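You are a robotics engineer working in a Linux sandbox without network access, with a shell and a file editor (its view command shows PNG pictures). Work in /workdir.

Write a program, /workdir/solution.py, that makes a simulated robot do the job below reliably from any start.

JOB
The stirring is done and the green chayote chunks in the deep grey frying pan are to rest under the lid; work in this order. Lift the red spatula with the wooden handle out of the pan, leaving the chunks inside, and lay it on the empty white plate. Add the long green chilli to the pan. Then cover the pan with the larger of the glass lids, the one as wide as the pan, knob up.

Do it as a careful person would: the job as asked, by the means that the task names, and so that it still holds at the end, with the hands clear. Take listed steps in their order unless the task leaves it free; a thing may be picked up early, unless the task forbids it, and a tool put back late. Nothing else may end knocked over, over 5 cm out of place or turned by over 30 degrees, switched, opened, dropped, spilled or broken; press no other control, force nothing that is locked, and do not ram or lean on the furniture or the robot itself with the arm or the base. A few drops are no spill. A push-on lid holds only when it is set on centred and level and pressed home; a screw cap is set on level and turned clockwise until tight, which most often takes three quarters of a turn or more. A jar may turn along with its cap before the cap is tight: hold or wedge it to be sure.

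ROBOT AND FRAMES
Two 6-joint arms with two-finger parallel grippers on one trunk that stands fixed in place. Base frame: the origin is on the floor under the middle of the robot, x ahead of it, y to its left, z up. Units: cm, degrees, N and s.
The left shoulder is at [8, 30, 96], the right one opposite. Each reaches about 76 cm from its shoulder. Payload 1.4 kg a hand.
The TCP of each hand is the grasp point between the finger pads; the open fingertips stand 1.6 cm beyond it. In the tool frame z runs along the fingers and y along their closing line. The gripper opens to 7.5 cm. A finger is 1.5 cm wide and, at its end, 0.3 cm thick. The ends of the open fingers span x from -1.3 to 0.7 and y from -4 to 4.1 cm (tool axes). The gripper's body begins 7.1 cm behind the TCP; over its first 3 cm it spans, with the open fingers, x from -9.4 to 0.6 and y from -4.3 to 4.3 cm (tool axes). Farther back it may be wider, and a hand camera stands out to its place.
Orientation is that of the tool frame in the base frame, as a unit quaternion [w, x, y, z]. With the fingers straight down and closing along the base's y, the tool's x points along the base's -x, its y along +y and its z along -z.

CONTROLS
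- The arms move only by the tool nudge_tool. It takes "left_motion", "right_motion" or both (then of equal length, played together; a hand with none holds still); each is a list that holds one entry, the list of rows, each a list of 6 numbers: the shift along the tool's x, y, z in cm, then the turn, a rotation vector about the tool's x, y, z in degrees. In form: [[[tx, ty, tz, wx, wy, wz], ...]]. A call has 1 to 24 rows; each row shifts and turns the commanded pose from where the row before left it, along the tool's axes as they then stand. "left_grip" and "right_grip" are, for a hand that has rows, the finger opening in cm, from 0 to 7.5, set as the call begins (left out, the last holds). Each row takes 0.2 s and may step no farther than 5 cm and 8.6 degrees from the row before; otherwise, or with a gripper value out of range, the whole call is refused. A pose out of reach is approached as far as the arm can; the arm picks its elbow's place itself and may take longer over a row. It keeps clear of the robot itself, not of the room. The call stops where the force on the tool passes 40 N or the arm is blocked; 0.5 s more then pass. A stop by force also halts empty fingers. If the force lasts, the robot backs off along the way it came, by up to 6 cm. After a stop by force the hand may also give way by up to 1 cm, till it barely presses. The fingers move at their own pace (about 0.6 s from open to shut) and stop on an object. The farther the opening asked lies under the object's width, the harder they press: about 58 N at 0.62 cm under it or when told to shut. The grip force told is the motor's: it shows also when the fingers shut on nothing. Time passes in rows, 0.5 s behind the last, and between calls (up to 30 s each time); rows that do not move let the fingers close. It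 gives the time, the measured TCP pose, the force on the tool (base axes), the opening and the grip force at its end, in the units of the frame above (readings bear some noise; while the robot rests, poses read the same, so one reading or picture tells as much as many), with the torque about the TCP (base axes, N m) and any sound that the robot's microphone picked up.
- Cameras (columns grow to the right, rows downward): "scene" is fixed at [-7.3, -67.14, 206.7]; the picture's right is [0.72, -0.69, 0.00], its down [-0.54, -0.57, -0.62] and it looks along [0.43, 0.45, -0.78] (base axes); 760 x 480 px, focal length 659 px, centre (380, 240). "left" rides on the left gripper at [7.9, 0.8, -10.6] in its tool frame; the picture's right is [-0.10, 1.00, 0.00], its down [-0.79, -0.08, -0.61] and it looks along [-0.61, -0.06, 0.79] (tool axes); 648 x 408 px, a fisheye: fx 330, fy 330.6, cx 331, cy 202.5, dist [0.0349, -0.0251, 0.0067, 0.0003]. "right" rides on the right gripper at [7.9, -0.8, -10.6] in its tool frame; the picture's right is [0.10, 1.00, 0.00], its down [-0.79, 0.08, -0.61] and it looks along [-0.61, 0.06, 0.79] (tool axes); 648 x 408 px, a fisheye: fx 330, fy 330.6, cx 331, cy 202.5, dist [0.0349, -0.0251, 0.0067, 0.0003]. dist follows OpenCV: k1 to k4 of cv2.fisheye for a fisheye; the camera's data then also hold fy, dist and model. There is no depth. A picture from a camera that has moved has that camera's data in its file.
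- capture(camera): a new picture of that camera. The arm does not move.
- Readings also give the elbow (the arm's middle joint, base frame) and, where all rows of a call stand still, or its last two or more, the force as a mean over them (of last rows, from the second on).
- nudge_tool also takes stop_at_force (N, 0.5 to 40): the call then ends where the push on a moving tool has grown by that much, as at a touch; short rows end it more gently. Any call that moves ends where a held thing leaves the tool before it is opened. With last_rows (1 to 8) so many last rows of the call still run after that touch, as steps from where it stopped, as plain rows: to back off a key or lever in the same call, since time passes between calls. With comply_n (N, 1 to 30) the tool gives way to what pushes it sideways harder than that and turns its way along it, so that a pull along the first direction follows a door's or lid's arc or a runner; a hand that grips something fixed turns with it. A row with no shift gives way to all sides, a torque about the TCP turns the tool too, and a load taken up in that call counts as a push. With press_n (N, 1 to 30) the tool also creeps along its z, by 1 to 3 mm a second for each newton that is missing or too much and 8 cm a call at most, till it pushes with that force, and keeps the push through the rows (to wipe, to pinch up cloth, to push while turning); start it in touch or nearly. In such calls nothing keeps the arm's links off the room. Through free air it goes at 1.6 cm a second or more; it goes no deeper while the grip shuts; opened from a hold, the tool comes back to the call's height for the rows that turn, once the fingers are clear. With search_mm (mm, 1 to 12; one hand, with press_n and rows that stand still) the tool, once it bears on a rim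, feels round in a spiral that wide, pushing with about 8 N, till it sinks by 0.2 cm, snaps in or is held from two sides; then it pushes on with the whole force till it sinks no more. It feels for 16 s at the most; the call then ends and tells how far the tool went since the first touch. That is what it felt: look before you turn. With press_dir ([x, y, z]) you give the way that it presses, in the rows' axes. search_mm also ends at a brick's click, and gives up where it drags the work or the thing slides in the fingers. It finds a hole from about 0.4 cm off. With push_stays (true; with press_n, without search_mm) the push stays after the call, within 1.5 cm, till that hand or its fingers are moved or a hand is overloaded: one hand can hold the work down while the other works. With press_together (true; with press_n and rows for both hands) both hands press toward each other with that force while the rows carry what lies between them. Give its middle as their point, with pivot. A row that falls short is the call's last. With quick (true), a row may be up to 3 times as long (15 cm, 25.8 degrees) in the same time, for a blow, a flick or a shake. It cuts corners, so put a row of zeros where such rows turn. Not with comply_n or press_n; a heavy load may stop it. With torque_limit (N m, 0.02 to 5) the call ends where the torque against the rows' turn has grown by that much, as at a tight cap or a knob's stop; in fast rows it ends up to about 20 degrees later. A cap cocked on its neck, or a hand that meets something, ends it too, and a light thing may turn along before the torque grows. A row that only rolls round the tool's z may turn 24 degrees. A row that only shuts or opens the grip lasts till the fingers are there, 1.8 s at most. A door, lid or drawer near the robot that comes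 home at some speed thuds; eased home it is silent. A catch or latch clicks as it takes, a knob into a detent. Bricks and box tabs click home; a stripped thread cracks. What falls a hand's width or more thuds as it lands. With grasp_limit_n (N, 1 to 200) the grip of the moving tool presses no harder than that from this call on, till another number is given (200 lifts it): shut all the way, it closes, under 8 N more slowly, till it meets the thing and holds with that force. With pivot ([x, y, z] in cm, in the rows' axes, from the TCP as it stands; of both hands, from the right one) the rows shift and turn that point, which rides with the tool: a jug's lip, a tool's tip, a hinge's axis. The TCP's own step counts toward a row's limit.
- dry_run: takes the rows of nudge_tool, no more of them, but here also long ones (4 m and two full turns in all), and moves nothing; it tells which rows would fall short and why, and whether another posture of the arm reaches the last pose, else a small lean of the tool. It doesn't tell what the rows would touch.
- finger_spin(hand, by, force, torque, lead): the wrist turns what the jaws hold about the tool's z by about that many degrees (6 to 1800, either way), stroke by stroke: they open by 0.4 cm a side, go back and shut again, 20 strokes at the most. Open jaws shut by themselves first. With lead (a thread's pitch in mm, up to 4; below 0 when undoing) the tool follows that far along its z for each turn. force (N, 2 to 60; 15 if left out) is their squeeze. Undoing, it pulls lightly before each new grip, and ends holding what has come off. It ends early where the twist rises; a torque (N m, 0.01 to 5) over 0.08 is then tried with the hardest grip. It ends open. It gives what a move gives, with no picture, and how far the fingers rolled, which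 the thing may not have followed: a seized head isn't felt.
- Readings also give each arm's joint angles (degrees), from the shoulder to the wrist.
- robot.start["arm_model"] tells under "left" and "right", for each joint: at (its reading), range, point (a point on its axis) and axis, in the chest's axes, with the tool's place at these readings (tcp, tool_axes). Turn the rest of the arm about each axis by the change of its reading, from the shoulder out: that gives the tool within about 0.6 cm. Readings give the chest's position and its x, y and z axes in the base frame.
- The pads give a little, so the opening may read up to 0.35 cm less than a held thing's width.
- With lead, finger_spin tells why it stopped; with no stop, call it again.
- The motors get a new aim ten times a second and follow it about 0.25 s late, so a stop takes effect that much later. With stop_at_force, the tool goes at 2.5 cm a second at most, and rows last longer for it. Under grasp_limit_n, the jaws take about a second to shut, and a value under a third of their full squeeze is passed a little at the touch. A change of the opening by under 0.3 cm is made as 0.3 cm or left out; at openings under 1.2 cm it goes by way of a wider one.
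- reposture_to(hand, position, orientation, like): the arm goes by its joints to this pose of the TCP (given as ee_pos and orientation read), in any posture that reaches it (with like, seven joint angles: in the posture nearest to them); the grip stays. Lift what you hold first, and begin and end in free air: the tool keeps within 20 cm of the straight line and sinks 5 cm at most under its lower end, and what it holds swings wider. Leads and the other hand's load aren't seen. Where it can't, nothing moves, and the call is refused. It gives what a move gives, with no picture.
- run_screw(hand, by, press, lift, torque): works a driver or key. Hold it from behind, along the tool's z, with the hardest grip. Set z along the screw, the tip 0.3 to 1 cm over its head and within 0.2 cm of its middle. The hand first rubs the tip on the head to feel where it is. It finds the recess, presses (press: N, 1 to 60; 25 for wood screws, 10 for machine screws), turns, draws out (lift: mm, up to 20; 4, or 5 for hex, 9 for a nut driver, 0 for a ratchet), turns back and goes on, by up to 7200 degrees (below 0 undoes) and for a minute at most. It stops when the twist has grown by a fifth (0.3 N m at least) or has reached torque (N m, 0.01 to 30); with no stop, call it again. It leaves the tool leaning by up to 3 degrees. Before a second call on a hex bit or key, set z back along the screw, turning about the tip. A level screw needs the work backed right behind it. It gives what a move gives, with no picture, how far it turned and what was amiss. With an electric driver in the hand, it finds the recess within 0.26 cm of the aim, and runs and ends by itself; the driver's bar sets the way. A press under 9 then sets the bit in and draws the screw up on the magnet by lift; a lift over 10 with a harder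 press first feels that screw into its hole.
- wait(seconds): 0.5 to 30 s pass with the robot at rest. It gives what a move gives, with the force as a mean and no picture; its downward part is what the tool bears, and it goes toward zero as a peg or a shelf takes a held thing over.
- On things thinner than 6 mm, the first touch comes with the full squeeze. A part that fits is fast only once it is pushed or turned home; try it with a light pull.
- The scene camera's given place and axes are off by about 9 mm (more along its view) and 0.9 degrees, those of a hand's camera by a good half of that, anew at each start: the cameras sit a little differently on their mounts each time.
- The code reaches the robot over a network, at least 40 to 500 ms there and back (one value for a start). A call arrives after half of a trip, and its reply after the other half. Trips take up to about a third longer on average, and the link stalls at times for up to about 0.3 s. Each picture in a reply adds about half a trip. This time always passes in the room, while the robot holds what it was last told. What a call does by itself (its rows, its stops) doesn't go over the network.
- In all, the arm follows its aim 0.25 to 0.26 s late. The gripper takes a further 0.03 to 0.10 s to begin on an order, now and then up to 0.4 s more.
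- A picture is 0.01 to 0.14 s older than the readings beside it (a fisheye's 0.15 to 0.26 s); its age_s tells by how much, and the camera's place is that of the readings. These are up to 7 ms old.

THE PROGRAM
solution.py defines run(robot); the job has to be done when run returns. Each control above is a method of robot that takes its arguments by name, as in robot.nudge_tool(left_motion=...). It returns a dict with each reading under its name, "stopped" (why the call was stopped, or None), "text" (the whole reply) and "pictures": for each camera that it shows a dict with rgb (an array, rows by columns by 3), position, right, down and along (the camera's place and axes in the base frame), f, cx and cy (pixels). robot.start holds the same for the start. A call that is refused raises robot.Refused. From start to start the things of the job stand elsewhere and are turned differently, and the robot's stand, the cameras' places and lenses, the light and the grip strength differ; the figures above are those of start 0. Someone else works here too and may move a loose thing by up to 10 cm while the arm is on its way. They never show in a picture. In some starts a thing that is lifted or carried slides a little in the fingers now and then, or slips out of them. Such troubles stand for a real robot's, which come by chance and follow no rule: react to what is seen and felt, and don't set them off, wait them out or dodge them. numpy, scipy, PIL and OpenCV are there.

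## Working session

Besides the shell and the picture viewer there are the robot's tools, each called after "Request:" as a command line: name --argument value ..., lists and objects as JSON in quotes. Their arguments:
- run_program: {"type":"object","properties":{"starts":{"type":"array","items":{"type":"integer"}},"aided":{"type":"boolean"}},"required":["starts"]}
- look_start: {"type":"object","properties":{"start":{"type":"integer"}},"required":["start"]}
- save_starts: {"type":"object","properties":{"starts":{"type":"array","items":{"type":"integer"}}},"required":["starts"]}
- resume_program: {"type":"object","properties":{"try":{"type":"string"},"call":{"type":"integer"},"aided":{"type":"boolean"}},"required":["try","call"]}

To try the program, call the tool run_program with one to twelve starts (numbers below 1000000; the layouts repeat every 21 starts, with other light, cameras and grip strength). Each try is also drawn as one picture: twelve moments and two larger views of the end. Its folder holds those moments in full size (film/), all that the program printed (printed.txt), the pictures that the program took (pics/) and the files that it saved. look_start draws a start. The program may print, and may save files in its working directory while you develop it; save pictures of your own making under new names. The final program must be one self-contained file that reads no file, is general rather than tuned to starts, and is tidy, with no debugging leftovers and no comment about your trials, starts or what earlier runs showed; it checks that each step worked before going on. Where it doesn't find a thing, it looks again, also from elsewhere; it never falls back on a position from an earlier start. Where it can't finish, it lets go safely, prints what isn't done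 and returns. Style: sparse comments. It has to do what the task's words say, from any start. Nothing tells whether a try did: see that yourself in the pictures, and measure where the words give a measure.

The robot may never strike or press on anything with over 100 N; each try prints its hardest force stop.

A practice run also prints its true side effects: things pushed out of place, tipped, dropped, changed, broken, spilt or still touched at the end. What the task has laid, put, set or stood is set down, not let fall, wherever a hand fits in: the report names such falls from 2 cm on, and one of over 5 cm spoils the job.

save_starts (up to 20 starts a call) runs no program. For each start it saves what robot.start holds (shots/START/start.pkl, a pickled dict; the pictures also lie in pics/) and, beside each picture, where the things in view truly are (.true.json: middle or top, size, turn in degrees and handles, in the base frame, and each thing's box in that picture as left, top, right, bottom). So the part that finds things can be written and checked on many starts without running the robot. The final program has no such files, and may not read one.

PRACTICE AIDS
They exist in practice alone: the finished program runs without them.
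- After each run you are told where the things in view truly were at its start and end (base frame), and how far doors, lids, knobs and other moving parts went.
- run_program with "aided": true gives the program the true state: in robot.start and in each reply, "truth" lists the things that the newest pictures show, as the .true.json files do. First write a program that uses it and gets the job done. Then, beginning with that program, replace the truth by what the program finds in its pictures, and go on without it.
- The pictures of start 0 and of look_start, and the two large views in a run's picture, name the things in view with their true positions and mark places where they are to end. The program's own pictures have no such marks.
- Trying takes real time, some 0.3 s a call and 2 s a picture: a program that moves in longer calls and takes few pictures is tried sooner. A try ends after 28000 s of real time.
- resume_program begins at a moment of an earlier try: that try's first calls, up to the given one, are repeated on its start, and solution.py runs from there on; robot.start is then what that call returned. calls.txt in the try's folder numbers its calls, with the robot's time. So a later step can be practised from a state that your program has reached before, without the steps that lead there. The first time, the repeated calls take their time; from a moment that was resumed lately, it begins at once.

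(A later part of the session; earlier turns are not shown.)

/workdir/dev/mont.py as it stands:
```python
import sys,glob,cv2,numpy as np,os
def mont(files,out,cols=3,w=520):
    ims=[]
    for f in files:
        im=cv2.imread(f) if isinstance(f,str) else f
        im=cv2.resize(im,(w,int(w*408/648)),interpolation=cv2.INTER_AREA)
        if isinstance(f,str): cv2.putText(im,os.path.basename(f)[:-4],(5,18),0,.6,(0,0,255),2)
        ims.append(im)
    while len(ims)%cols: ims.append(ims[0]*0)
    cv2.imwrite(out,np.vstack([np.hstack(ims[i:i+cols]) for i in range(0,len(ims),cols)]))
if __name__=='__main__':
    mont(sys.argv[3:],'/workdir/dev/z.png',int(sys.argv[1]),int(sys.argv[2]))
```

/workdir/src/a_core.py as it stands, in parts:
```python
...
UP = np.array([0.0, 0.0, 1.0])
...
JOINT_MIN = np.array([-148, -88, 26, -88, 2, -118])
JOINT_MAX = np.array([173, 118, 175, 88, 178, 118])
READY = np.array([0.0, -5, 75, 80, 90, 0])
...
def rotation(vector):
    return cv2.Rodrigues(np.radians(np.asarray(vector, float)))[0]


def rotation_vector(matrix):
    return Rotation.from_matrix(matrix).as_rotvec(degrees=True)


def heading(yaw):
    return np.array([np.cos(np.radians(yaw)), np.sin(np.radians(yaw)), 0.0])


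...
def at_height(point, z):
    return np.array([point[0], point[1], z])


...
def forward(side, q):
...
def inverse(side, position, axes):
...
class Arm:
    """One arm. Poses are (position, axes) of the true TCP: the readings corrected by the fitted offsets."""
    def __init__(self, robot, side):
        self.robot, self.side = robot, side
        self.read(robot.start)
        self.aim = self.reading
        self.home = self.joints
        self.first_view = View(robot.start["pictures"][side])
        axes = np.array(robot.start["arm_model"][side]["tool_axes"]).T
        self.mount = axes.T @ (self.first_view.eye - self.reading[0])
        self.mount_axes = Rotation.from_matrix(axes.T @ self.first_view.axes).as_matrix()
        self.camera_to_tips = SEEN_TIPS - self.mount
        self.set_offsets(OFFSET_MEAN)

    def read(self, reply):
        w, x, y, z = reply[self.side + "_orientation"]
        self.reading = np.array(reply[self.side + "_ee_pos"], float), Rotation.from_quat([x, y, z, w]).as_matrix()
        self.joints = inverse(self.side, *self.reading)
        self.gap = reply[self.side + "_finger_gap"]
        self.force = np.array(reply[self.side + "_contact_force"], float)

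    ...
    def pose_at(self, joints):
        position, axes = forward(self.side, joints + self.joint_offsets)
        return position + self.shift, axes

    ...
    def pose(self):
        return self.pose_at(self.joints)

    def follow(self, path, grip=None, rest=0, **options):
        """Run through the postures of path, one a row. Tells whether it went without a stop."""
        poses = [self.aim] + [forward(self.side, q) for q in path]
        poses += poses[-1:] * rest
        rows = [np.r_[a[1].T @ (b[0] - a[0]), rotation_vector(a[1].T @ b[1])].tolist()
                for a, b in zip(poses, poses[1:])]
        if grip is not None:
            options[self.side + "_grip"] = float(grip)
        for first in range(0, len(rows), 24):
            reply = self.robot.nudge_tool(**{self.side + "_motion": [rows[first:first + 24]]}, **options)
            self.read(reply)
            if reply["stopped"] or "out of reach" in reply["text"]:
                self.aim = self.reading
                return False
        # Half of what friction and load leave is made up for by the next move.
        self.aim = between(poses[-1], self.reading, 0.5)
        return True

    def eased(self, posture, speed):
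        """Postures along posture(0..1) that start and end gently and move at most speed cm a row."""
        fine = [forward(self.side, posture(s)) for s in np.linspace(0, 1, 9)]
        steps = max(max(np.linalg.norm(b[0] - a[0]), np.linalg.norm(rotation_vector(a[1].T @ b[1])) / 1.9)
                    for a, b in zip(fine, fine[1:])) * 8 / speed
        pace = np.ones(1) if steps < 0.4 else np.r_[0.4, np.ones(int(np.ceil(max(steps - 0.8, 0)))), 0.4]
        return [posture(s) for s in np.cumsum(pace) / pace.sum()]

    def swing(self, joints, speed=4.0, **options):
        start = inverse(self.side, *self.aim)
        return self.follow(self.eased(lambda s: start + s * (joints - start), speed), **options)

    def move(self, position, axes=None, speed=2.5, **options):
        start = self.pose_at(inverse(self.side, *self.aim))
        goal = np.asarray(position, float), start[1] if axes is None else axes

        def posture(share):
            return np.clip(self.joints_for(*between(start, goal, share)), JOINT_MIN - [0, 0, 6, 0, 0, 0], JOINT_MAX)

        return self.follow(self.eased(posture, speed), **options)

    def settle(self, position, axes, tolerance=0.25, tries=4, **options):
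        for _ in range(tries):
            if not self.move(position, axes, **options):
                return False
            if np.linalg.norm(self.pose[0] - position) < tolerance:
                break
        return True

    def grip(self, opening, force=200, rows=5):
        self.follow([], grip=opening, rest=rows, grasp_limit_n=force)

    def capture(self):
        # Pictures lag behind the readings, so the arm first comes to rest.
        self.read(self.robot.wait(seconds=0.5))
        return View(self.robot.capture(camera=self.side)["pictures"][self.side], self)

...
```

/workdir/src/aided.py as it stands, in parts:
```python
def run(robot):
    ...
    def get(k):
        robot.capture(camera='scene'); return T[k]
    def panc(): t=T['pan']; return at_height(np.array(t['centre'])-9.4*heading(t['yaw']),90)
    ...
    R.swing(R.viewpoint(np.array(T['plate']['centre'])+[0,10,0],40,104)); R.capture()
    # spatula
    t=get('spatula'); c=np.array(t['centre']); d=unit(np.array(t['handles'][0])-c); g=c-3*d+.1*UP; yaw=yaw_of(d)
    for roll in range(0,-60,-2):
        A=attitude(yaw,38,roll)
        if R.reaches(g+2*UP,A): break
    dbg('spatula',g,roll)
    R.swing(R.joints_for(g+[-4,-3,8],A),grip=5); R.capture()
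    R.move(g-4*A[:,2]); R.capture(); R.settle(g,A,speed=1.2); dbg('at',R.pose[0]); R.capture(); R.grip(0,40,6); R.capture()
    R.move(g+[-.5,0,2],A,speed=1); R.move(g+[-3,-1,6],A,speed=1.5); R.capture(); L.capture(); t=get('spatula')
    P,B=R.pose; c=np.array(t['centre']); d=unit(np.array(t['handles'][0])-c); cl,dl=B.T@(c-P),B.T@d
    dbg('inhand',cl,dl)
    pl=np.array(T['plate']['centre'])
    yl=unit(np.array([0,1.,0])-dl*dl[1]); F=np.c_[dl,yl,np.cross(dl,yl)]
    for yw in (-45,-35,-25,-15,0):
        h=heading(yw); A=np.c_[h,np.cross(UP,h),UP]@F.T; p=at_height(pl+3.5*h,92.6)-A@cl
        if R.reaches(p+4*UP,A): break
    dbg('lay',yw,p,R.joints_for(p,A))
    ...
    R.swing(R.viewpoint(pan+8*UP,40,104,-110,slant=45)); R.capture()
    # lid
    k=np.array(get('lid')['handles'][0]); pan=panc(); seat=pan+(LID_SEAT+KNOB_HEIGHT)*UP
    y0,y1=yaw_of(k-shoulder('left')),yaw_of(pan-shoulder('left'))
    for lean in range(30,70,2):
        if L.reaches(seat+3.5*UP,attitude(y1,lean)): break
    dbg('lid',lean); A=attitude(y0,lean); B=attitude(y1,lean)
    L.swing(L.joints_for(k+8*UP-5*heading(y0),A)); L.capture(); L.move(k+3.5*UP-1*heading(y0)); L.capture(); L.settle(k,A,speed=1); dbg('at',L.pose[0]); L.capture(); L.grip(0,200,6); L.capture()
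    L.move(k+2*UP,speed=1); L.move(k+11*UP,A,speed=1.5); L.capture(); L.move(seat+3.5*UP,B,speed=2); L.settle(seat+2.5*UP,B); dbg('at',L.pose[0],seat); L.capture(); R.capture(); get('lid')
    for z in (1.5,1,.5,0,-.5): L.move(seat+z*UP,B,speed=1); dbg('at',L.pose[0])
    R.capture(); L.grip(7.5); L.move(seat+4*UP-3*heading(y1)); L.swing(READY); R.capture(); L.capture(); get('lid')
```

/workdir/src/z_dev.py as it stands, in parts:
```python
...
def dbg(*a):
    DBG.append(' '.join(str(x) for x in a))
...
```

Request:
run_program --starts '[20]' --aided true

```text
start 20: the program ran to its end; ended at 387 s after 227 calls; force stops 0; side effects: side plate was pushed out of place; pan was pushed out of place; picture: runs/007_start20/film.png
truly, at the start (base frame, cm): red silicone spatula middle [57.9, 10.3, 97.0], turned -90.0 degrees; side plate middle [58.9, -29.3, 91.0], turned 16.0 degrees; chilli middle [55.0, -12.0, 91.1], turned 0.0 degrees; deep frying pan middle [65.7, 12.4, 95.1], turned 35.0 degrees; glass pan lid middle [59.0, 40.0, 93.7], turned -90.0 degrees; chayote chunk middle [53.0, 16.4, 92.1], turned 172.0 degrees; chayote chunk middle [51.9, 14.1, 92.3], turned 171.0 degrees; chayote chunk middle [50.5, 11.8, 91.9], turned 171.0 degrees; chayote chunk middle [57.1, 17.9, 92.0], turned 171.0 degrees; chayote chunk middle [55.2, 15.1, 92.4], turned 171.0 degrees; chayote chunk middle [47.7, 9.2, 92.0], turned 171.0 degrees; chayote chunk middle [49.1, 9.9, 92.1], turned 172.0 degrees; chayote chunk middle [53.8, 11.1, 92.2], turned 171.0 degrees; chayote chunk middle [51.8, 9.7, 91.8], turned 171.0 degrees; chayote chunk middle [47.3, 6.4, 92.0], turned 174.0 degrees; chayote chunk middle [50.7, 7.8, 92.1], turned 174.0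 degrees
truly, at the end (base frame, cm): red silicone spatula middle [60.2, -45.3, 92.3], turned 115.0 degrees; side plate middle [59.9, -40.8, 91.0], turned -6.0 degrees; chilli middle [59.6, -22.0, 94.3], turned 76.0 degrees; deep frying pan middle [62.6, -8.8, 95.1], turned 76.0 degrees; glass pan lid middle [56.4, 9.1, 93.7], turned -129.0 degrees; chayote chunk middle [52.8, -10.5, 91.7], turned -147.0 degrees; chayote chunk middle [50.5, -14.3, 92.0], turned -146.0 degrees; chayote chunk middle [54.8, -9.6, 91.9], turned -146.0 degrees; chayote chunk middle [59.3, -8.4, 94.2], turned -173.0 degrees; chayote chunk middle [56.2, -8.1, 91.9], turned -148.0 degrees; chayote chunk middle [58.1, -6.4, 93.2], turned -147.0 degrees; chayote chunk middle [53.0, -13.9, 92.3], turned -149.0 degrees; chayote chunk middle [51.1, -16.7, 92.2], turned -147.0 degrees; chayote chunk middle [57.2, -12.1, 91.7], turned -147.0 degrees; chayote chunk middle [56.1, -13.9, 92.5], turned -146.0 degrees; chayote chunk middle [58.4, -10.3, 92.2], turned -146.0 degrees
truly, parts that move: middle burner knob turns from 0 (shut) to 170 (open) degrees: 0 at the start, 0 to 0 on the way, 0 at the end; left burner knob turns from 0 (shut) to 170 (open) degrees: 0 at the start, 0 to 0 on the way, 0 at the end; kitchen scale tare button slides from 0 (shut) to 2 (open) mm: -0 at the start, -0 to -0 on the way, -0 at the end
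```

```bash
cd /workdir; sed -n '/^cal/,/^inhand/p' runs/007_start20/dbg.txt | grep "TRY\| r8 \|reach" | cut -c1-150;  sed -n '/^inhand/,$p' runs/007_start20/dbg.txt | grep -v "capture [a-z]* $" | cut -c1-200
```

```text
TRY 3 38 -30 7 0.1 15.522957695574952
  #53 t99.7 r8 [57.88, 7.26, 97.0] F [-2 -3  0] g 1.2 5  | spatula [57.7, 10.3, 97.1] y-85 t16 z93.3
  #55 t104.5 r8 [56.11, 6.05, 98.75] F [ 0 -1 -3] g 0.52 38  | spatula [56.2, 9.3, 98.2] y-86 t58 z94.3
TRY 3 38 -30 15 0.1 19.282041302976772
  #65 t121.5 r8 [57.43, 7.17, 97.44] F [4 2 4] g 0.6 17  | spatula [57.0, 10.3, 97.7] y-81 t54 z93.0
  #67 t125.9 r8 [55.15, 5.97, 98.05] F [7 3 0] g 0.49 52  | spatula [54.7, 9.1, 98.1] y-81 t60 z93.7
TRY 4.6 30 -30 15 0.1 21.39794719297072
  #77 t143.0 r8 [56.5, 5.46, 97.23] F [0 0 1] g 0.55 20  | spatula [55.4, 10.0, 97.7] y-74 t54 z93.0
  #79 t147.6 r8 [54.13, 3.99, 98.0] F [1 1 0] g 0.47 52  | spatula [53.0, 8.6, 98.2] y-75 t60 z93.8
TRY 1 39 -34 15 0.1 34.27246964323275
  #89 t165.7 r8 [54.13, 8.81, 97.76] F [-1 -1  0] g 0.65 18  | spatula [53.8, 9.7, 97.7] y-67 t50 z93.1
  #91 t170.3 r8 [51.69, 7.19, 98.35] F [ 0 -1 -2] g 0.52 52  | spatula [51.4, 8.1, 98.2] y-68 t57 z93.6
TRY 1 39 -34 15 -0.3 36.64909524898533
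  #101 t187.7 r8 [53.25, 8.33, 97.57] F [1 0 2] g 0.62 19  | spatula [52.7, 9.2, 97.8] y-62 t50 z93.1
  #103 t192.8 r8 [50.86, 6.7, 98.11] F [3 2 0] g 0.55 51  | spatula [50.3, 7.7, 98.1] y-62 t57 z93.1
TRY 3 36 -31 15 0.6 31.127815554463737
  #113 t210.4 r8 [53.05, 5.85, 98.24] F [-5 -2  0] g 0.6 17  | spatula [51.9, 8.9, 97.8] y-58 t53 z93.1
  #115 t214.8 r8 [50.58, 4.57, 98.66] F [ 0  0 -2] g 0.49 52  | spatula [49.3, 7.6, 98.1] y-58 t59 z93.2
TRY 4.6 30 -30 8 0 27.93630294296915
  #124 t230.9 r8 [52.8, 4.31, 97.32] F [0 0 2] g 0.6 11  | spatula [50.0, 8.0, 98.0] y-52 t54 z93.1
  #126 t235.3 r8 [50.45, 2.8, 97.74] F [-1  0 -3] g 0.47 52  | spatula [47.7, 6.5, 98.3] y-53 t61 z93.3
inhand [-3.74  0.36  2.79] [-0.71  0.01  0.71]
lay -45 [ 57.88 -28.74  91.93] [  8.35  36.59  76.08  37.02 122.58  44.16]
  #133 t248.3 r24 [51.1, -18.09, 103.35] F [-4 -1 -3] g 0.47 52  | spatula [54.8, -16.6, 104.9] y-167 t77 z99.8
  #134 t251.8 r13 [53.6, -28.32, 102.23] F [-11  -2  -6] g 0.47 52  | spatula [56.5, -30.9, 103.3] y137 t92 z100.6
  #135 t253.6 r5 [57.71, -28.53, 95.38] F [0 1 2] g 0.47 52  | spatula [60.6, -31.1, 96.4] y136 t92 z93.7
  #141 t259.9 r4 [58.1, -28.69, 93.83] F [-1  0  1] g 0.47 52  | spatula [61.0, -31.4, 94.9] y136 t92 z92.1
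  #142 t261.3 r3 [58.2, -28.76, 93.28] F [4 2 3] g 0.47 52  | spatula [61.1, -31.4, 94.2] y136 t91 z91.2
  #143 t262.9 r3 [58.26, -28.8, 92.81] F [0 1 4] g 0.44 53  | spatula [61.2, -31.5, 93.6] y136 t91 z89.8
  #144 t264.1 r2 [58.31, -28.88, 92.75] F [4 2 7] g 0.44 52 
  #145 t265.7 r3 [58.34, -28.88, 92.71] F [3 2 9] g 0.44 52 
  #146 t267.8 r5 [58.13, -29.04, 91.69] F [-3  0  2] g 4.45 0  | spatula [60.2, -32.3, 92.3] y136 t178 z91.2
  #147 t269.9 r6 [54.77, -29.26, 99.25] F [ 0 -1 -3] g 4.45 0 
  #150 t275.6 r14 [51.72, -16.04, 107.74] F [0 0 1] g 4.45 0 
chilli 24
  #154 t282.3 r16 [51.74, -13.23, 102.67] F [-4 -1 -2] g 4.16 0 
  #157 t286.1 r5 [54.71, -12.19, 95.55] F [-2 -2  1] g 4.16 0 
  #160 t289.9 r5 [54.99, -12.19, 92.21] F [1 0 2] g 4.16 0 
  #161 t291.1 r1 [54.98, -12.23, 92.09] F [ 0 -1  2] g 4.16 0 
at [ 55.1  -12.1   91.89]
  #164 t297.0 r7 [55.04, -12.23, 91.84] F [-1 -1  1] g 1.61 13 
  #165 wait   | chilli [55.0, -12.0, 91.1] y0 t1 z90.0
  #167 t301.7 r9 [52.9, -13.07, 101.04] F [6 3 3] g 1.61 13  | chilli [52.9, -12.7, 100.2] y0 t1 z99.0
chilli in 42
  #170 t306.5 r10 [52.71, 2.97, 103.3] F [-7 -6 -3] g 1.61 12  | chilli [52.8, 3.5, 102.5] y35 t18 z99.6
  #173 t310.7 r7 [54.43, 4.26, 98.53] F [-8 -6 -2] g 1.59 12  | chilli [54.5, 4.7, 97.7] y34 t20 z94.7
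  #174 t312.2 r3 [54.6, 4.34, 97.04] F [-4 -2  0] g 1.59 13  | chilli [54.6, 4.9, 96.1] y34 t19 z93.2
  #175 t313.5 r2 [54.65, 4.54, 96.46] F [8 4 3] g 1.59 12  | chilli [54.7, 5.0, 95.5] y34 t20 z92.6
  #176 t314.8 r2 [54.58, 4.47, 95.68] F [5 3 0] g 1.59 12  | chilli [54.7, 4.9, 94.7] y34 t19 z91.8
  #178 t317.5 r5 [54.57, 4.48, 95.67] F [1 0 1] g 3.48 0  | chilli [54.8, 4.5, 94.3] y34 t26 z92.0
  #179 t319.6 r6 [52.11, 2.61, 105.54] F [0 0 0] g 3.48 0 
  #182 t326.2 r18 [40.43, -2.67, 114.77] F [1 0 1] g 3.48 0 
lid 48
  #186 t331.2 l8 [53.6, 39.01, 105.08] F [-2 -1  1] g 7.49 0 
  #189 t334.8 l4 [57.43, 39.71, 99.58] F [-7 -1 -3] g 7.49 0 
  #192 t338.5 l5 [59.21, 39.99, 96.77] F [-4 -1  1] g 7.49 0 
  #193 t339.6 l1 [59.1, 39.91, 96.37] F [-9 -1 -2] g 7.49 0 
at [59.18 39.98 96.65]
  #196 t343.9 l6 [59.04, 39.9, 96.32] F [-3  0  0] g 4.5 52 
  #199 t347.5 l4 [58.15, 39.74, 96.45] F [-6 -1 -7] g 4.5 52  | lid [58.1, 39.9, 93.7] y-90 t0 z90.0
  #200 t350.0 l8 [57.23, 39.52, 103.66] F [ -7  -2 -11] g 4.5 51  | lid [57.1, 39.8, 100.8] y-90 t2 z96.5
  #203 t356.4 l18 [57.6, 12.47, 103.67] F [-7  8 -9] g 4.5 52  | spatula [59.6, -39.8, 92.3] y120 t178 z91.2 | plate [59.2, -36.5, 91.0] y0 t0 z90.0 | chilli [58.8, -17.4, 94.3] y66 t26 z92.0 | pan [6
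  #204 t357.9 l3 [58.13, 11.7, 102.98] F [ 5  6 -3] g 4.5 52  | lid [57.7, 12.7, 99.9] y-119 t17 z90.6
  #205 t359.4 l3 [57.93, 8.61, 103.31] F [ 4  3 -8] g 4.47 51  | spatula [60.0, -43.7, 92.3] y117 t178 z91.1 | plate [59.6, -39.7, 91.0] y-4 t0 z90.0 | chilli [59.3, -20.7, 94.3] y73 t26 z92.0 | pan [
  #206 t360.7 l2 [57.65, 7.52, 103.45] F [ -4   6 -14] g 4.47 51  | spatula [60.2, -45.2, 92.3] y115 t178 z91.1 | plate [59.9, -40.8, 91.0] y-6 t0 z90.0 | chilli [59.5, -21.9, 94.3] y76 t25 z92.0 | pa
  #207 t362.0 l2 [57.58, 6.5, 105.17] F [ 8  0 -5] g 4.39 46  | lid [56.6, 7.5, 101.8] y-125 t29 z90.2
at [ 57.59   6.28 105.42] [ 58.01   7.04 103.8 ]
  #208 wait   | lid [56.4, 7.2, 101.8] y-126 t29 z89.9
  #209 capture left  | lid [56.4, 7.2, 101.8] y-126 t30 z89.9
  #213 t367.8 l2 [57.23, 6.14, 105.11] F [14 -4  0] g 4.32 43  | lid [56.2, 7.2, 101.7] y-126 t29 z89.8
at [ 57.23   5.93 105.37]
  #214 t369.4 l3 [57.19, 6.01, 104.95] F [ 7  0 -3] g 4.32 43  | lid [56.2, 7.0, 101.6] y-127 t29 z89.6
at [ 57.19   5.8  105.21]
  #215 t370.9 l3 [57.52, 5.95, 104.45] F [13 -4  1] g 4.32 43  | lid [56.5, 7.0, 101.1] y-127 t29 z89.0
at [ 57.51   5.74 104.71]
  #216 t372.5 l3 [58.12, 5.9, 103.82] F [10 -5 -3] g 4.32 43  | pan [62.6, -8.8, 95.1] y76 t0 z90.0 | lid [57.1, 6.8, 100.4] y-127 t28 z88.4
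at [ 58.09   5.69 104.08]
  #217 t374.0 l3 [58.38, 5.91, 103.43] F [ 6 -3 -5] g 4.32 44  | lid [57.4, 6.7, 100.1] y-127 t28 z88.2
at [ 58.34   5.71 103.69]
  #220 t378.0 l5 [60.1, 5.11, 110.22] F [1 0 0] g 7.49 0  | lid [56.4, 9.1, 93.7] y-129 t0 z90.0
  #221 t379.8 l4 [56.42, 7.47, 110.54] F [ 9 -5  4] g 7.49 0 
  #222 t382.7 l10 [35.62, 29.78, 113.21] F [ 4 -1  4] g 7.49 0 
cpu 8.833128665
```

```bash
cd /workdir; cat > dev/sag.py <<'EOF'
import sys;sys.path.insert(0,'/workdir/src')
from a_core import *
import pickle
np.set_printoptions(linewidth=200,suppress=True,precision=2)
L=pickle.load(open(sys.argv[1]+'/log.pkl','rb'));side=sys.argv[2]
class Rb: start=L[0][2]
a=Arm(Rb,side);p,R=a.reading;E=[]
for n,(name,kw,r) in enumerate(L):
    if name=='nudge_tool' and side+'_motion' in kw:
        for row in kw[side+'_motion'][0]: p=p+R@row[:3];R=R@rotation(row[3:])
        a.read(r);q=inverse(side,p,R);E.append(a.joints-q)
        lever=np.array([(forward(side,a.joints)[0][2]-forward(side,a.joints+d)[0][2])*57.3 for d in np.eye(6)])
        if int(sys.argv[3])<=n<=int(sys.argv[4]): print(n,q.round(1),a.joints-q,a.reading[0]-p,lever[1:4].round())
print(np.mean(E[:15],0),np.std(E[:15],0))
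EOF
python3 dev/sag.py runs/007_start20 left 186 204; python3 dev/mont.py 3 500 $(ls runs/007_start20/pics/*.png | tail -17 | head -9)
```

```text
186 [-10.7  14.9  83.7  33.9  90.6   1.5] [-0.02 -0.75 -0.51  0.78 -0.2  -0.37] [-0.22 -0.05  0.76] [47. 40. 15.]
189 [-10.6  24.4  81.9  26.2  90.6   1.5] [-0.05 -0.94  0.79  0.55 -0.28 -0.4 ] [-0.52 -0.1   0.14] [50. 40. 14.]
192 [-10.5  28.2  84.   20.4  90.9   1.5] [-0.01 -0.56 -0.5   0.6  -0.18 -0.2 ] [-0.   -0.03  0.7 ] [52. 40. 15.]
193 [-10.5  28.1  84.5  20.3  90.9   1.5] [ 0.05 -0.49 -0.19  0.17 -0.18 -0.19] [ 0.03 -0.08  0.53] [52. 40. 15.]
196 [-10.5  28.1  84.5  20.3  90.9   1.5] [ 0.01 -0.53 -0.08  0.22 -0.26 -0.07] [-0.03 -0.09  0.48] [52. 40. 15.]
199 [-10.6  27.3  81.1  24.5  90.9   1.4] [ 0.05  0.26  1.34  0.9  -0.2   0.08] [-0.79 -0.26 -1.38] [51. 39. 14.]
200 [-10.5  29.4  55.8  46.4  91.    1.2] [0.16 1.74 2.23 4.55 0.03 0.38] [-1.77 -0.5  -4.1 ] [50. 36. 12.]
203 [23.8 39.  39.7 50.1 92.5 -1.1] [-2.06  2.14  1.78  8.45  6.45 -2.14] [-1.29  4.91 -5.04] [52. 35. 11.]
204 [24.8 37.  44.1 43.4 88.5  1.2] [-2.94  3.22  1.44 10.38  9.21 -3.39] [-0.75  6.69 -6.64] [53. 36. 12.]
[ 0.06 -0.02 -0.23  0.34  0.02 -0.02] [0.2  0.55 0.43 0.28 0.34 0.27]
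```

View /workdir/dev/z.png

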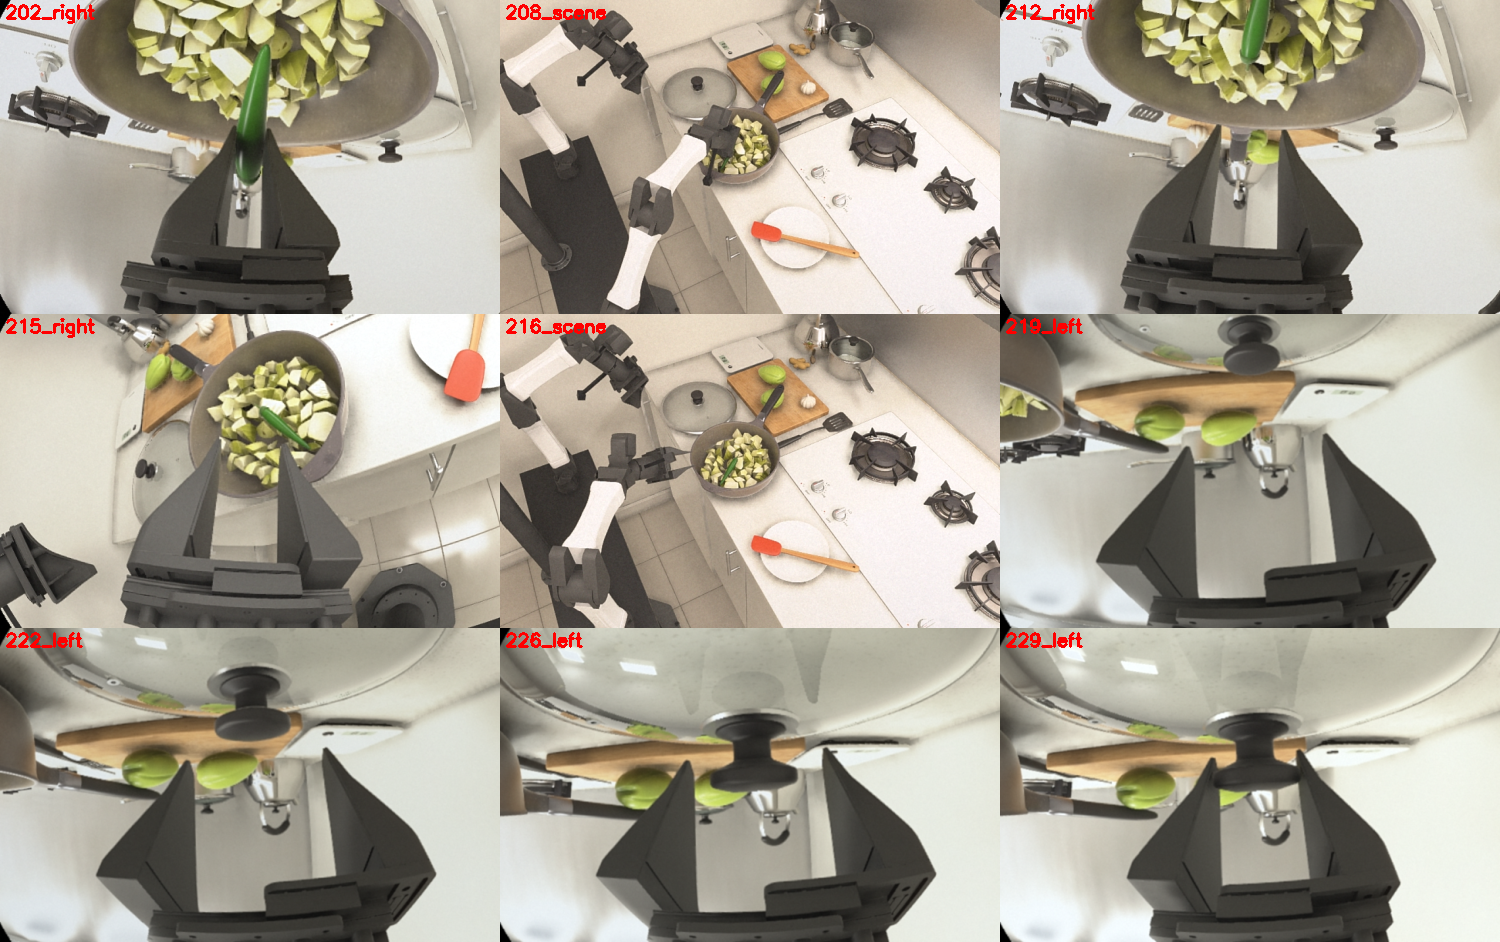

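```bash
cd /workdir; python3 - <<'EOF'
s=open('src/a_core.py').read()
s=s.replace('''        self.aim = self.reading
        self.home = self.joints
''','''        self.home = self.aim = self.joints
        self.sag = np.zeros(6)
''')
a=s.index("    def follow("); b=s.index("    def eased(")
s=s[:a]+'''    def follow(self, path, grip=None, rest=0, **options):
        """Run through the postures of path, one a row. Tells whether it went without a stop."""
        aims = [self.aim] + [np.clip(q - self.sag, AIM_MIN, JOINT_MAX) for q in path]
        poses = [forward(self.side, q) for q in aims + aims[-1:] * rest]
        rows = [np.r_[a[1].T @ (b[0] - a[0]), rotation_vector(a[1].T @ b[1])].tolist()
                for a, b in zip(poses, poses[1:])]
        if grip is not None:
            options[self.side + "_grip"] = float(grip)
        for first in range(0, len(rows), 24):
            reply = self.robot.nudge_tool(**{self.side + "_motion": [rows[first:first + 24]]}, **options)
            self.read(reply)
            if reply["stopped"] or "out of reach" in reply["text"]:
                self.aim, self.sag = self.joints, np.zeros(6)
                return False
        # The next move makes up for what load and friction have left over.
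        self.aim = aims[-1]
        self.sag = 0.4 * self.sag + 0.6 * (self.joints - self.aim)
        return True

'''+s[b:]
s=s.replace("start = inverse(self.side, *self.aim)","start = self.aim + self.sag").replace("start = self.pose_at(inverse(self.side, *self.aim))","start = self.pose_at(self.aim + self.sag)")
s=s.replace("JOINT_MIN - [0, 0, 6, 0, 0, 0]","AIM_MIN").replace("READY =","AIM_MIN = JOINT_MIN - [0, 0, 7, 0, 0, 0]\nREADY =",1)
s=s.replace('''    def grip(self''','''    def relax(self):
        """Stop bearing a load: aim at the posture that the arm has."""
        start, goal, self.sag = self.aim, self.joints, np.zeros(6)
        self.follow(self.eased(lambda s: start + s * (goal - start), 0.8))
        self.sag = np.zeros(6)

    def grip(self''')
open('src/a_core.py','w').write(s)
s=open('src/aided.py').read()
s=s.replace("R.grip(0,40,6)","R.grip(0,7,8)").replace("R.move(g+[-3,-1,6],A,speed=1.5);","R.move(g+[-5,-3,8],A,speed=1.5); R.grip(0,30,4);")
s=s.replace("L.move(k+2*UP,speed=1); L.move(k+11*UP,A,speed=1.5); L.capture(); L.move(seat+3.5*UP,B,speed=2); L.settle(seat+2.5*UP,B)","L.move(k+2*UP,A,speed=1); L.move(k+4*UP,A,speed=1); L.settle(k+11*UP-2*heading(y0),A,.7,speed=1.5); L.capture(); L.move(seat+3.5*UP,B,speed=2); L.settle(seat+2*UP,B)")
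a=s.index("    for z in (1.5,1,.5,0,-.5): L.move")
s=s[:a]+'''    for off in ((0,0),(.6,0),(0,1.0),(-1.5,0)):
        t=get('lid'); e=at_height(np.array(t['centre'])-L.pose[0],0); s=seat-e+[*off,0]; dbg('OFF',off,e)
        for z in (1.5,.7,0,-.7): L.move(s+z*UP,B,speed=1)
        L.relax(); R.capture(); L.grip(7.5); t=get('lid'); dbg('RES',np.array(t['centre'])-panc(),t['tilt'],t['foot_top_z'])
        if off[0]<-1: break
        L.settle(np.array(t['handles'][0]),B); L.grip(0,200,6); L.settle(seat+2*UP,B,.4,5,speed=1)
    L.move(seat+4*UP-3*heading(y1)); L.swing(READY); R.capture(); L.capture(); get('lid')
'''
open('src/aided.py','w').write(s)
EOF
cat src/a_core.py src/aided.py src/z_dev.py > solution.py
```

```text
(no output)
```

Request:
run_program --starts '[1,3,4]' --aided true

```text
start 1: the program ran to its end; ended at 259 s after 223 calls; force stops 0; side effects: none; picture: runs/008_start1/film.png
truly, at the start (base frame, cm): red silicone spatula middle [47.9, 5.3, 97.0], turned -90.0 degrees; side plate middle [46.8, -42.3, 91.0], turned -72.0 degrees; chilli middle [45.0, -17.0, 91.1], turned 0.0 degrees; deep frying pan middle [55.7, 7.4, 95.1], turned 35.0 degrees; glass pan lid middle [49.0, 35.0, 93.7], turned -90.0 degrees; chayote chunk middle [43.0, 11.4, 92.1], turned 172.0 degrees; chayote chunk middle [41.9, 9.1, 92.3], turned 171.0 degrees; chayote chunk middle [47.1, 12.9, 92.0], turned 171.0 degrees; chayote chunk middle [40.5, 6.8, 91.9], turned 171.0 degrees; chayote chunk middle [45.2, 10.1, 92.4], turned 171.0 degrees; chayote chunk middle [39.1, 4.9, 92.1], turned 172.0 degrees; chayote chunk middle [43.8, 6.1, 92.2], turned 171.0 degrees; chayote chunk middle [41.8, 4.7, 91.8], turned 171.0 degrees; chayote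 chunk middle [37.3, 1.4, 92.0], turned 174.0 degrees; chayote chunk middle [40.7, 2.8, 92.1], turned 174.0 degrees; chayote chunk middle [47.5, 7.9, 92.6], turned 171.0 degrees
truly, at the end (base frame, cm): red silicone spatula middle [48.6, -44.6, 92.6], turned 135.0 degrees; side plate middle [46.8, -42.3, 91.0], turned -72.0 degrees; chilli middle [43.7, 1.3, 92.3], turned 54.0 degrees; deep frying pan middle [55.8, 7.2, 95.1], turned 34.0 degrees; glass pan lid middle [48.0, 2.0, 101.2], turned -132.0 degrees; chayote chunk middle [38.2, -2.8, 92.4], turned 173.0 degrees; chayote chunk middle [37.3, 1.5, 92.0], turned 174.0 degrees; chayote chunk middle [41.8, -6.6, 92.1], turned 172.0 degrees; chayote chunk middle [40.8, 0.2, 91.7], turned 172.0 degrees; chayote chunk middle [37.8, 4.3, 91.9], turned 170.0 degrees; chayote chunk middle [44.0, -3.9, 91.7], turned 172.0 degrees; chayote chunk middle [43.3, -2.0, 91.7], turned 171.0 degrees; chayote chunk middle [40.8, 2.9, 92.0], turned 174.0 degrees; chayote chunk middle [39.2, 5.0, 92.1], turned 172.0 degrees; chayote chunk middle [46.5, -7.8, 92.2], turned 168.0 degrees; chayote chunk middle [46.8, -4.8, 91.7], turned 171.0 degrees
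truly, parts that move: middle burner knob turns from 0 (shut) to 170 (open) degrees: 0 at the start, 0 to 0 on the way, 0 at the end; left burner knob turns from 0 (shut) to 170 (open) degrees: 0 at the start, 0 to 0 on the way, 0 at the end; kitchen scale tare button slides from 0 (shut) to 2 (open) mm: -0 at the start, -0 to -0 on the way, -0 at the end

start 3: the program ran to its end; ended at 425 s after 231 calls; force stops 0; side effects: pan was pushed out of place; side plate was pushed out of place; picture: runs/008_start3/film.png
truly, at the start (base frame, cm): red silicone spatula middle [57.9, 0.3, 97.0], turned -90.0 degrees; side plate middle [57.1, -40.2, 91.0], turned 37.0 degrees; chilli middle [55.0, -22.0, 91.1], turned 0.0 degrees; deep frying pan middle [65.7, 2.4, 95.1], turned 35.0 degrees; glass pan lid middle [59.0, 30.0, 93.7], turned -90.0 degrees; chayote chunk middle [53.0, 6.4, 92.1], turned 172.0 degrees; chayote chunk middle [57.1, 7.9, 92.0], turned 171.0 degrees; chayote chunk middle [62.1, -12.5, 92.4], turned 173.0 degrees; chayote chunk middle [51.9, 4.1, 92.3], turned 171.0 degrees; chayote chunk middle [55.5, -5.4, 91.9], turned 171.0 degrees; chayote chunk middle [55.2, 5.1, 92.4], turned 171.0 degrees; chayote chunk middle [63.0, -11.9, 92.3], turned 173.0 degrees; chayote chunk middle [50.5, 1.8, 91.9], turned 171.0 degrees; chayote chunk middle [59.3, 6.9, 91.9], turned 172.0 degrees; chayote chunk middle [63.0, -9.4, 92.0], turned 170.0 degrees; chayote chunk middle [53.8, 1.1, 92.2], turned 171.0 degrees
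truly, at the end (base frame, cm): red silicone spatula middle [59.3, -51.6, 92.6], turned 118.0 degrees; side plate middle [57.5, -48.4, 91.0], turned 10.0 degrees; chilli middle [56.0, -27.4, 92.8], turned 31.0 degrees; deep frying pan middle [64.0, -17.4, 95.1], turned 61.0 degrees; glass pan lid middle [55.2, 2.1, 93.7], turned -95.0 degrees; chayote chunk middle [51.0, -19.5, 91.8], turned -162.0 degrees; chayote chunk middle [54.2, -16.4, 91.7], turned -163.0 degrees; chayote chunk middle [50.7, -21.8, 92.2], turned -159.0 degrees; chayote chunk middle [53.5, -19.8, 92.3], turned -166.0 degrees; chayote chunk middle [50.6, -24.4, 91.8], turned -157.0 degrees; chayote chunk middle [56.3, -16.0, 91.9], turned -167.0 degrees; chayote chunk middle [60.7, -16.1, 94.2], turned 168.0 degrees; chayote chunk middle [57.9, -14.9, 91.9], turned -164.0 degrees; chayote chunk middle [50.0, -26.6, 92.1], turned -152.0 degrees; chayote chunk middle [53.9, -23.9, 92.2], turned -161.0 degrees; chayote chunk middle [56.1, -20.5, 92.5], turned -159.0 degrees
truly, parts that move: middle burner knob turns from 0 (shut) to 170 (open) degrees: 0 at the start, 0 to 0 on the way, 0 at the end; left burner knob turns from 0 (shut) to 170 (open) degrees: 0 at the start, 0 to 0 on the way, 0 at the end; kitchen scale tare button slides from 0 (shut) to 2 (open) mm: -0 at the start, -0 to -0 on the way, -0 at the end

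start 4: the program ran to its end; ended at 274 s after 224 calls; force stops 0; side effects: none; picture: runs/008_start4/film.png
truly, at the start (base frame, cm): red silicone spatula middle [52.9, 5.3, 97.0], turned -90.0 degrees; side plate middle [54.7, -35.7, 91.0], turned -68.0 degrees; chilli middle [50.0, -17.0, 91.1], turned 0.0 degrees; deep frying pan middle [60.7, 7.4, 95.1], turned 35.0 degrees; glass pan lid middle [54.0, 35.0, 93.7], turned -90.0 degrees; chayote chunk middle [48.0, 11.4, 92.1], turned 172.0 degrees; chayote chunk middle [46.9, 9.1, 92.3], turned 171.0 degrees; chayote chunk middle [52.1, 12.9, 92.0], turned 171.0 degrees; chayote chunk middle [45.5, 6.8, 91.9], turned 171.0 degrees; chayote chunk middle [50.2, 10.1, 92.4], turned 171.0 degrees; chayote chunk middle [42.7, 4.2, 92.0], turned 171.0 degrees; chayote chunk middle [44.1, 4.9, 92.1], turned 172.0 degrees; chayote chunk middle [46.9, -6.6, 92.1], turned 172.0 degrees; chayote chunk middle [50.0, 7.2, 91.5], turned 171.0 degrees; chayote chunk middle [45.5, -3.9, 91.7], turned 171.0 degrees; chayote chunk middle [48.8, 6.1, 92.2], turned 171.0 degrees
truly, at the end (base frame, cm): red silicone spatula middle [56.8, -38.5, 92.6], turned 135.0 degrees; side plate middle [54.7, -35.7, 91.0], turned -68.0 degrees; chilli middle [48.7, 1.4, 92.3], turned 55.0 degrees; deep frying pan middle [60.8, 7.2, 95.1], turned 34.0 degrees; glass pan lid middle [53.0, 1.9, 101.2], turned -128.0 degrees; chayote chunk middle [43.2, -2.8, 92.4], turned 173.0 degrees; chayote chunk middle [42.3, 1.5, 92.0], turned 173.0 degrees; chayote chunk middle [45.5, -3.9, 91.7], turned 171.0 degrees; chayote chunk middle [46.8, -6.6, 92.1], turned 172.0 degrees; chayote chunk middle [45.8,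 0.2, 91.7], turned 172.0 degrees; chayote chunk middle [42.8, 4.3, 91.9], turned 170.0 degrees; chayote chunk middle [49.0, -3.9, 91.7], turned 172.0 degrees; chayote chunk middle [48.2, -2.0, 91.7], turned 171.0 degrees; chayote chunk middle [45.8, 2.9, 92.0], turned 174.0 degrees; chayote chunk middle [44.2, 5.0, 92.1], turned 173.0 degrees; chayote chunk middle [51.5, -7.8, 92.2], turned 167.0 degrees
truly, parts that move: middle burner knob turns from 0 (shut) to 170 (open) degrees: 0 at the start, 0 to 0 on the way, 0 at the end; left burner knob turns from 0 (shut) to 170 (open) degrees: 0 at the start, 0 to 0 on the way, 0 at the end; kitchen scale tare button slides from 0 (shut) to 2 (open) mm: -0 at the start, -0 to -0 on the way, -0 at the end
```

```bash
cd /workdir; for r in runs/008*; do echo $r; grep "^cal\|OFF\|RES\|stop\|sound\|reach\|Error" $r/dbg.txt | cut -c1-250; done; sed -n '/^lid/,/RES/p' runs/008_start3/dbg.txt | grep -v "capture [a-z]* $" | cut -c1-170
```

```text
runs/008_start1
cal True [ 0.28  0.52  0.09  1.12  3.04 -4.02] [0.07 0.41 0.1  0.08 0.65 3.65]
OFF (0, 0) [-0.32  0.2   0.  ]
RES [-0.1  -0.11 11.3 ] 0 [97.5, 105.1]
OFF (0.6, 0) [ 0.04 -0.22  0.  ]
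RES [ 0.09  0.06 11.2 ] 0 [97.5, 104.9]
OFF (0, 1.0) [-0.08 -0.06  0.  ]
RES [-0.01  0.06 11.2 ] 0 [97.5, 104.9]
OFF (-1.5, 0) [ 0.16 -0.05  0.  ]
RES [-0.01  0.06 11.2 ] 0 [97.5, 104.9]
runs/008_start3
cal True [ 0.03  0.09 -0.02 -0.4   0.06  2.38] [ 0.45  0.74  0.12 -3.66  1.34  2.17]
  #140 t225.3 l8 [58.34, 29.99, 106.57] F [ 0 -1 -1] g 0.0 44 stopped in row 5 (left hand): the held thing left the tool; the commanded pose is now the measured one  | lid [56.7, 30.0, 93.7] y-90 t0 z90.0
OFF (0, 0) [-1.37 33.02  0.  ]
  #153 t244.1 l24 [54.81, -11.5, 101.08] F [-3  3  0] g 0.0 44 left hand out of reach, approached as far as the arm can: row 17 (row 17: the arm would meet the other arm; short by 0.6 cm and 0.0 degrees) 
  #154 t245.2 l24 [54.8, -11.52, 101.05] F [ 0 -1  1] g 0.0 44 left hand out of reach, approached as far as the arm can: row 1 (row 1: the arm would meet the other arm; short by 3.4 cm and 5.0 degrees) 
  #155 t246.3 l24 [54.8, -11.52, 101.04] F [0 0 2] g 0.0 44 left hand out of reach, approached as far as the arm can: row 1 (row 1: the arm would meet the other arm; short by 3.5 cm and 5.0 degrees) 
  #156 t247.3 l24 [54.79, -11.53, 101.03] F [1 0 1] g 0.0 44 left hand out of reach, approached as far as the arm can: row 1 (row 1: the arm would meet the other arm; short by 3.7 cm and 5.0 degrees) 
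RES [-1.3  32.99  3.7 ] 0 [90.0, 97.4]
  #169 t276.5 l3 [58.13, -5.81, 115.19] F [ 2 -1  2] g 0.0 44 stopped in row 3 (left hand): the held thing left the tool; the commanded pose is now the measured one  | lid [55.6, 1.7, 93.7] y-97 t0 z90.0
OFF (0.6, 0) [-2.51  7.4   0.  ]
RES [-3.6  26.24  3.7 ] 0 [90.0, 97.4]
  #190 t328.6 l4 [58.81, -4.94, 112.37] F [-5  3 -2] g 0.0 44 stopped in row 4 (left hand): the held thing left the tool; the commanded pose is now the measured one  | plate [57.4, -47.6, 91.0] y11 t0 z90.0 | chilli [55.8, -26.6, 92.8] y30 t59 z90.7 
OFF (0, 1.0) [-2.71  7.14  0.  ]
  #192 t330.5 l24 [58.85, -4.94, 112.41] F [2 0 1] g 0.0 44 stopped in row 1 (left hand): the held thing left the tool; the commanded pose is now the measured one 
RES [-3.2  27.04  3.7 ] 0 [90.0, 97.4]
  #211 t376.4 l5 [58.57, -6.02, 115.67] F [-8  6 -6] g 0.0 41 stopped in row 5 (left hand): the held thing left the tool; the commanded pose is now the measured one  | spatula [59.4, -50.9, 92.6] y119 t2 z91.8 | plate [57.4, -47.9, 91.0] y11 t0 z90.0
OFF (-1.5, 0) [-3.35  7.91  0.  ]
RES [-4.24 27.62  3.7 ] 0 [90.0, 97.4]
runs/008_start4
cal True [-0.07  0.32 -0.14 -0.11  0.16 -1.59] [ 0.07  0.44  0.23  5.    0.46 -1.67]
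OFF (0, 0) [ 0.04 -0.18  0.  ]
RES [ 0.   -0.11 11.2 ] 0 [97.5, 105.0]
OFF (0.6, 0) [ 0.04 -0.1   0.  ]
RES [-0.01 -0.04 11.3 ] 0 [97.5, 105.1]
OFF (0, 1.0) [ 0.16 -0.19  0.  ]
RES [-0.01  0.06 11.2 ] 0 [97.5, 104.9]
OFF (-1.5, 0) [ 0.03 -0.09  0.  ]
RES [-0.11 -0.04 11.3 ] 0 [97.5, 105.0]
lid 56
  #125 t204.9 l8 [53.63, 30.0, 105.52] F [-3  0  1] g 7.51 0 
  #128 t208.5 l4 [57.64, 29.8, 100.12] F [-4  0  0] g 7.51 0 
  #131 t212.3 l5 [58.89, 29.92, 96.93] F [-4  0  1] g 7.51 0 
  #132 t213.4 l1 [58.88, 29.93, 96.51] F [-6  0  0] g 7.51 0 
at [59.01 30.07 96.55]
  #135 t217.7 l6 [58.89, 29.92, 96.53] F [-3  1  1] g 4.5 58 
  #138 t221.3 l4 [58.22, 29.96, 96.62] F [-5  0 -4] g 4.5 58  | lid [58.3, 30.0, 93.7] y-90 t0 z90.0
  #139 t223.1 l5 [57.11, 29.95, 96.78] F [-5  0 -9] g 4.5 58  | lid [57.1, 30.0, 93.7] y-90 t0 z90.0
  #140 t225.3 l8 [58.34, 29.99, 106.57] F [ 0 -1 -1] g 0.0 44 stopped in row 5 (left hand): the held thing left the tool; the commanded pose is now the measured one  | li
  #143 t231.7 l18 [58.0, -2.91, 107.78] F [-8  5 -5] g 0.0 45 
  #144 t233.0 l2 [58.03, -3.08, 104.61] F [12 -8  5] g 0.0 45 
  #145 t234.1 l1 [58.09, -3.09, 104.98] F [ 0  1 -1] g 0.0 44 
  #146 t235.1 l1 [58.05, -3.11, 105.81] F [ 8 -4  4] g 0.0 45 
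at [ 58.07  -3.02 105.84] [ 58.    -2.99 103.8 ]
OFF (0, 0) [-1.37 33.02  0.  ]
  #153 t244.1 l24 [54.81, -11.5, 101.08] F [-3  3  0] g 0.0 44 left hand out of reach, approached as far as the arm can: row 17 (row 17: the arm would meet the other arm;
  #154 t245.2 l24 [54.8, -11.52, 101.05] F [ 0 -1  1] g 0.0 44 left hand out of reach, approached as far as the arm can: row 1 (row 1: the arm would meet the other arm; s
  #155 t246.3 l24 [54.8, -11.52, 101.04] F [0 0 2] g 0.0 44 left hand out of reach, approached as far as the arm can: row 1 (row 1: the arm would meet the other arm; shor
  #156 t247.3 l24 [54.79, -11.53, 101.03] F [1 0 1] g 0.0 44 left hand out of reach, approached as far as the arm can: row 1 (row 1: the arm would meet the other arm; sho
  #157 t248.4 l1 [54.78, -11.52, 101.02] F [2 0 1] g 0.0 44 
  #160 t252.9 l5 [54.8, -11.54, 101.09] F [-2  2  1] g 7.45 0 
RES [-1.3  32.99  3.7 ] 0 [90.0, 97.4]
```

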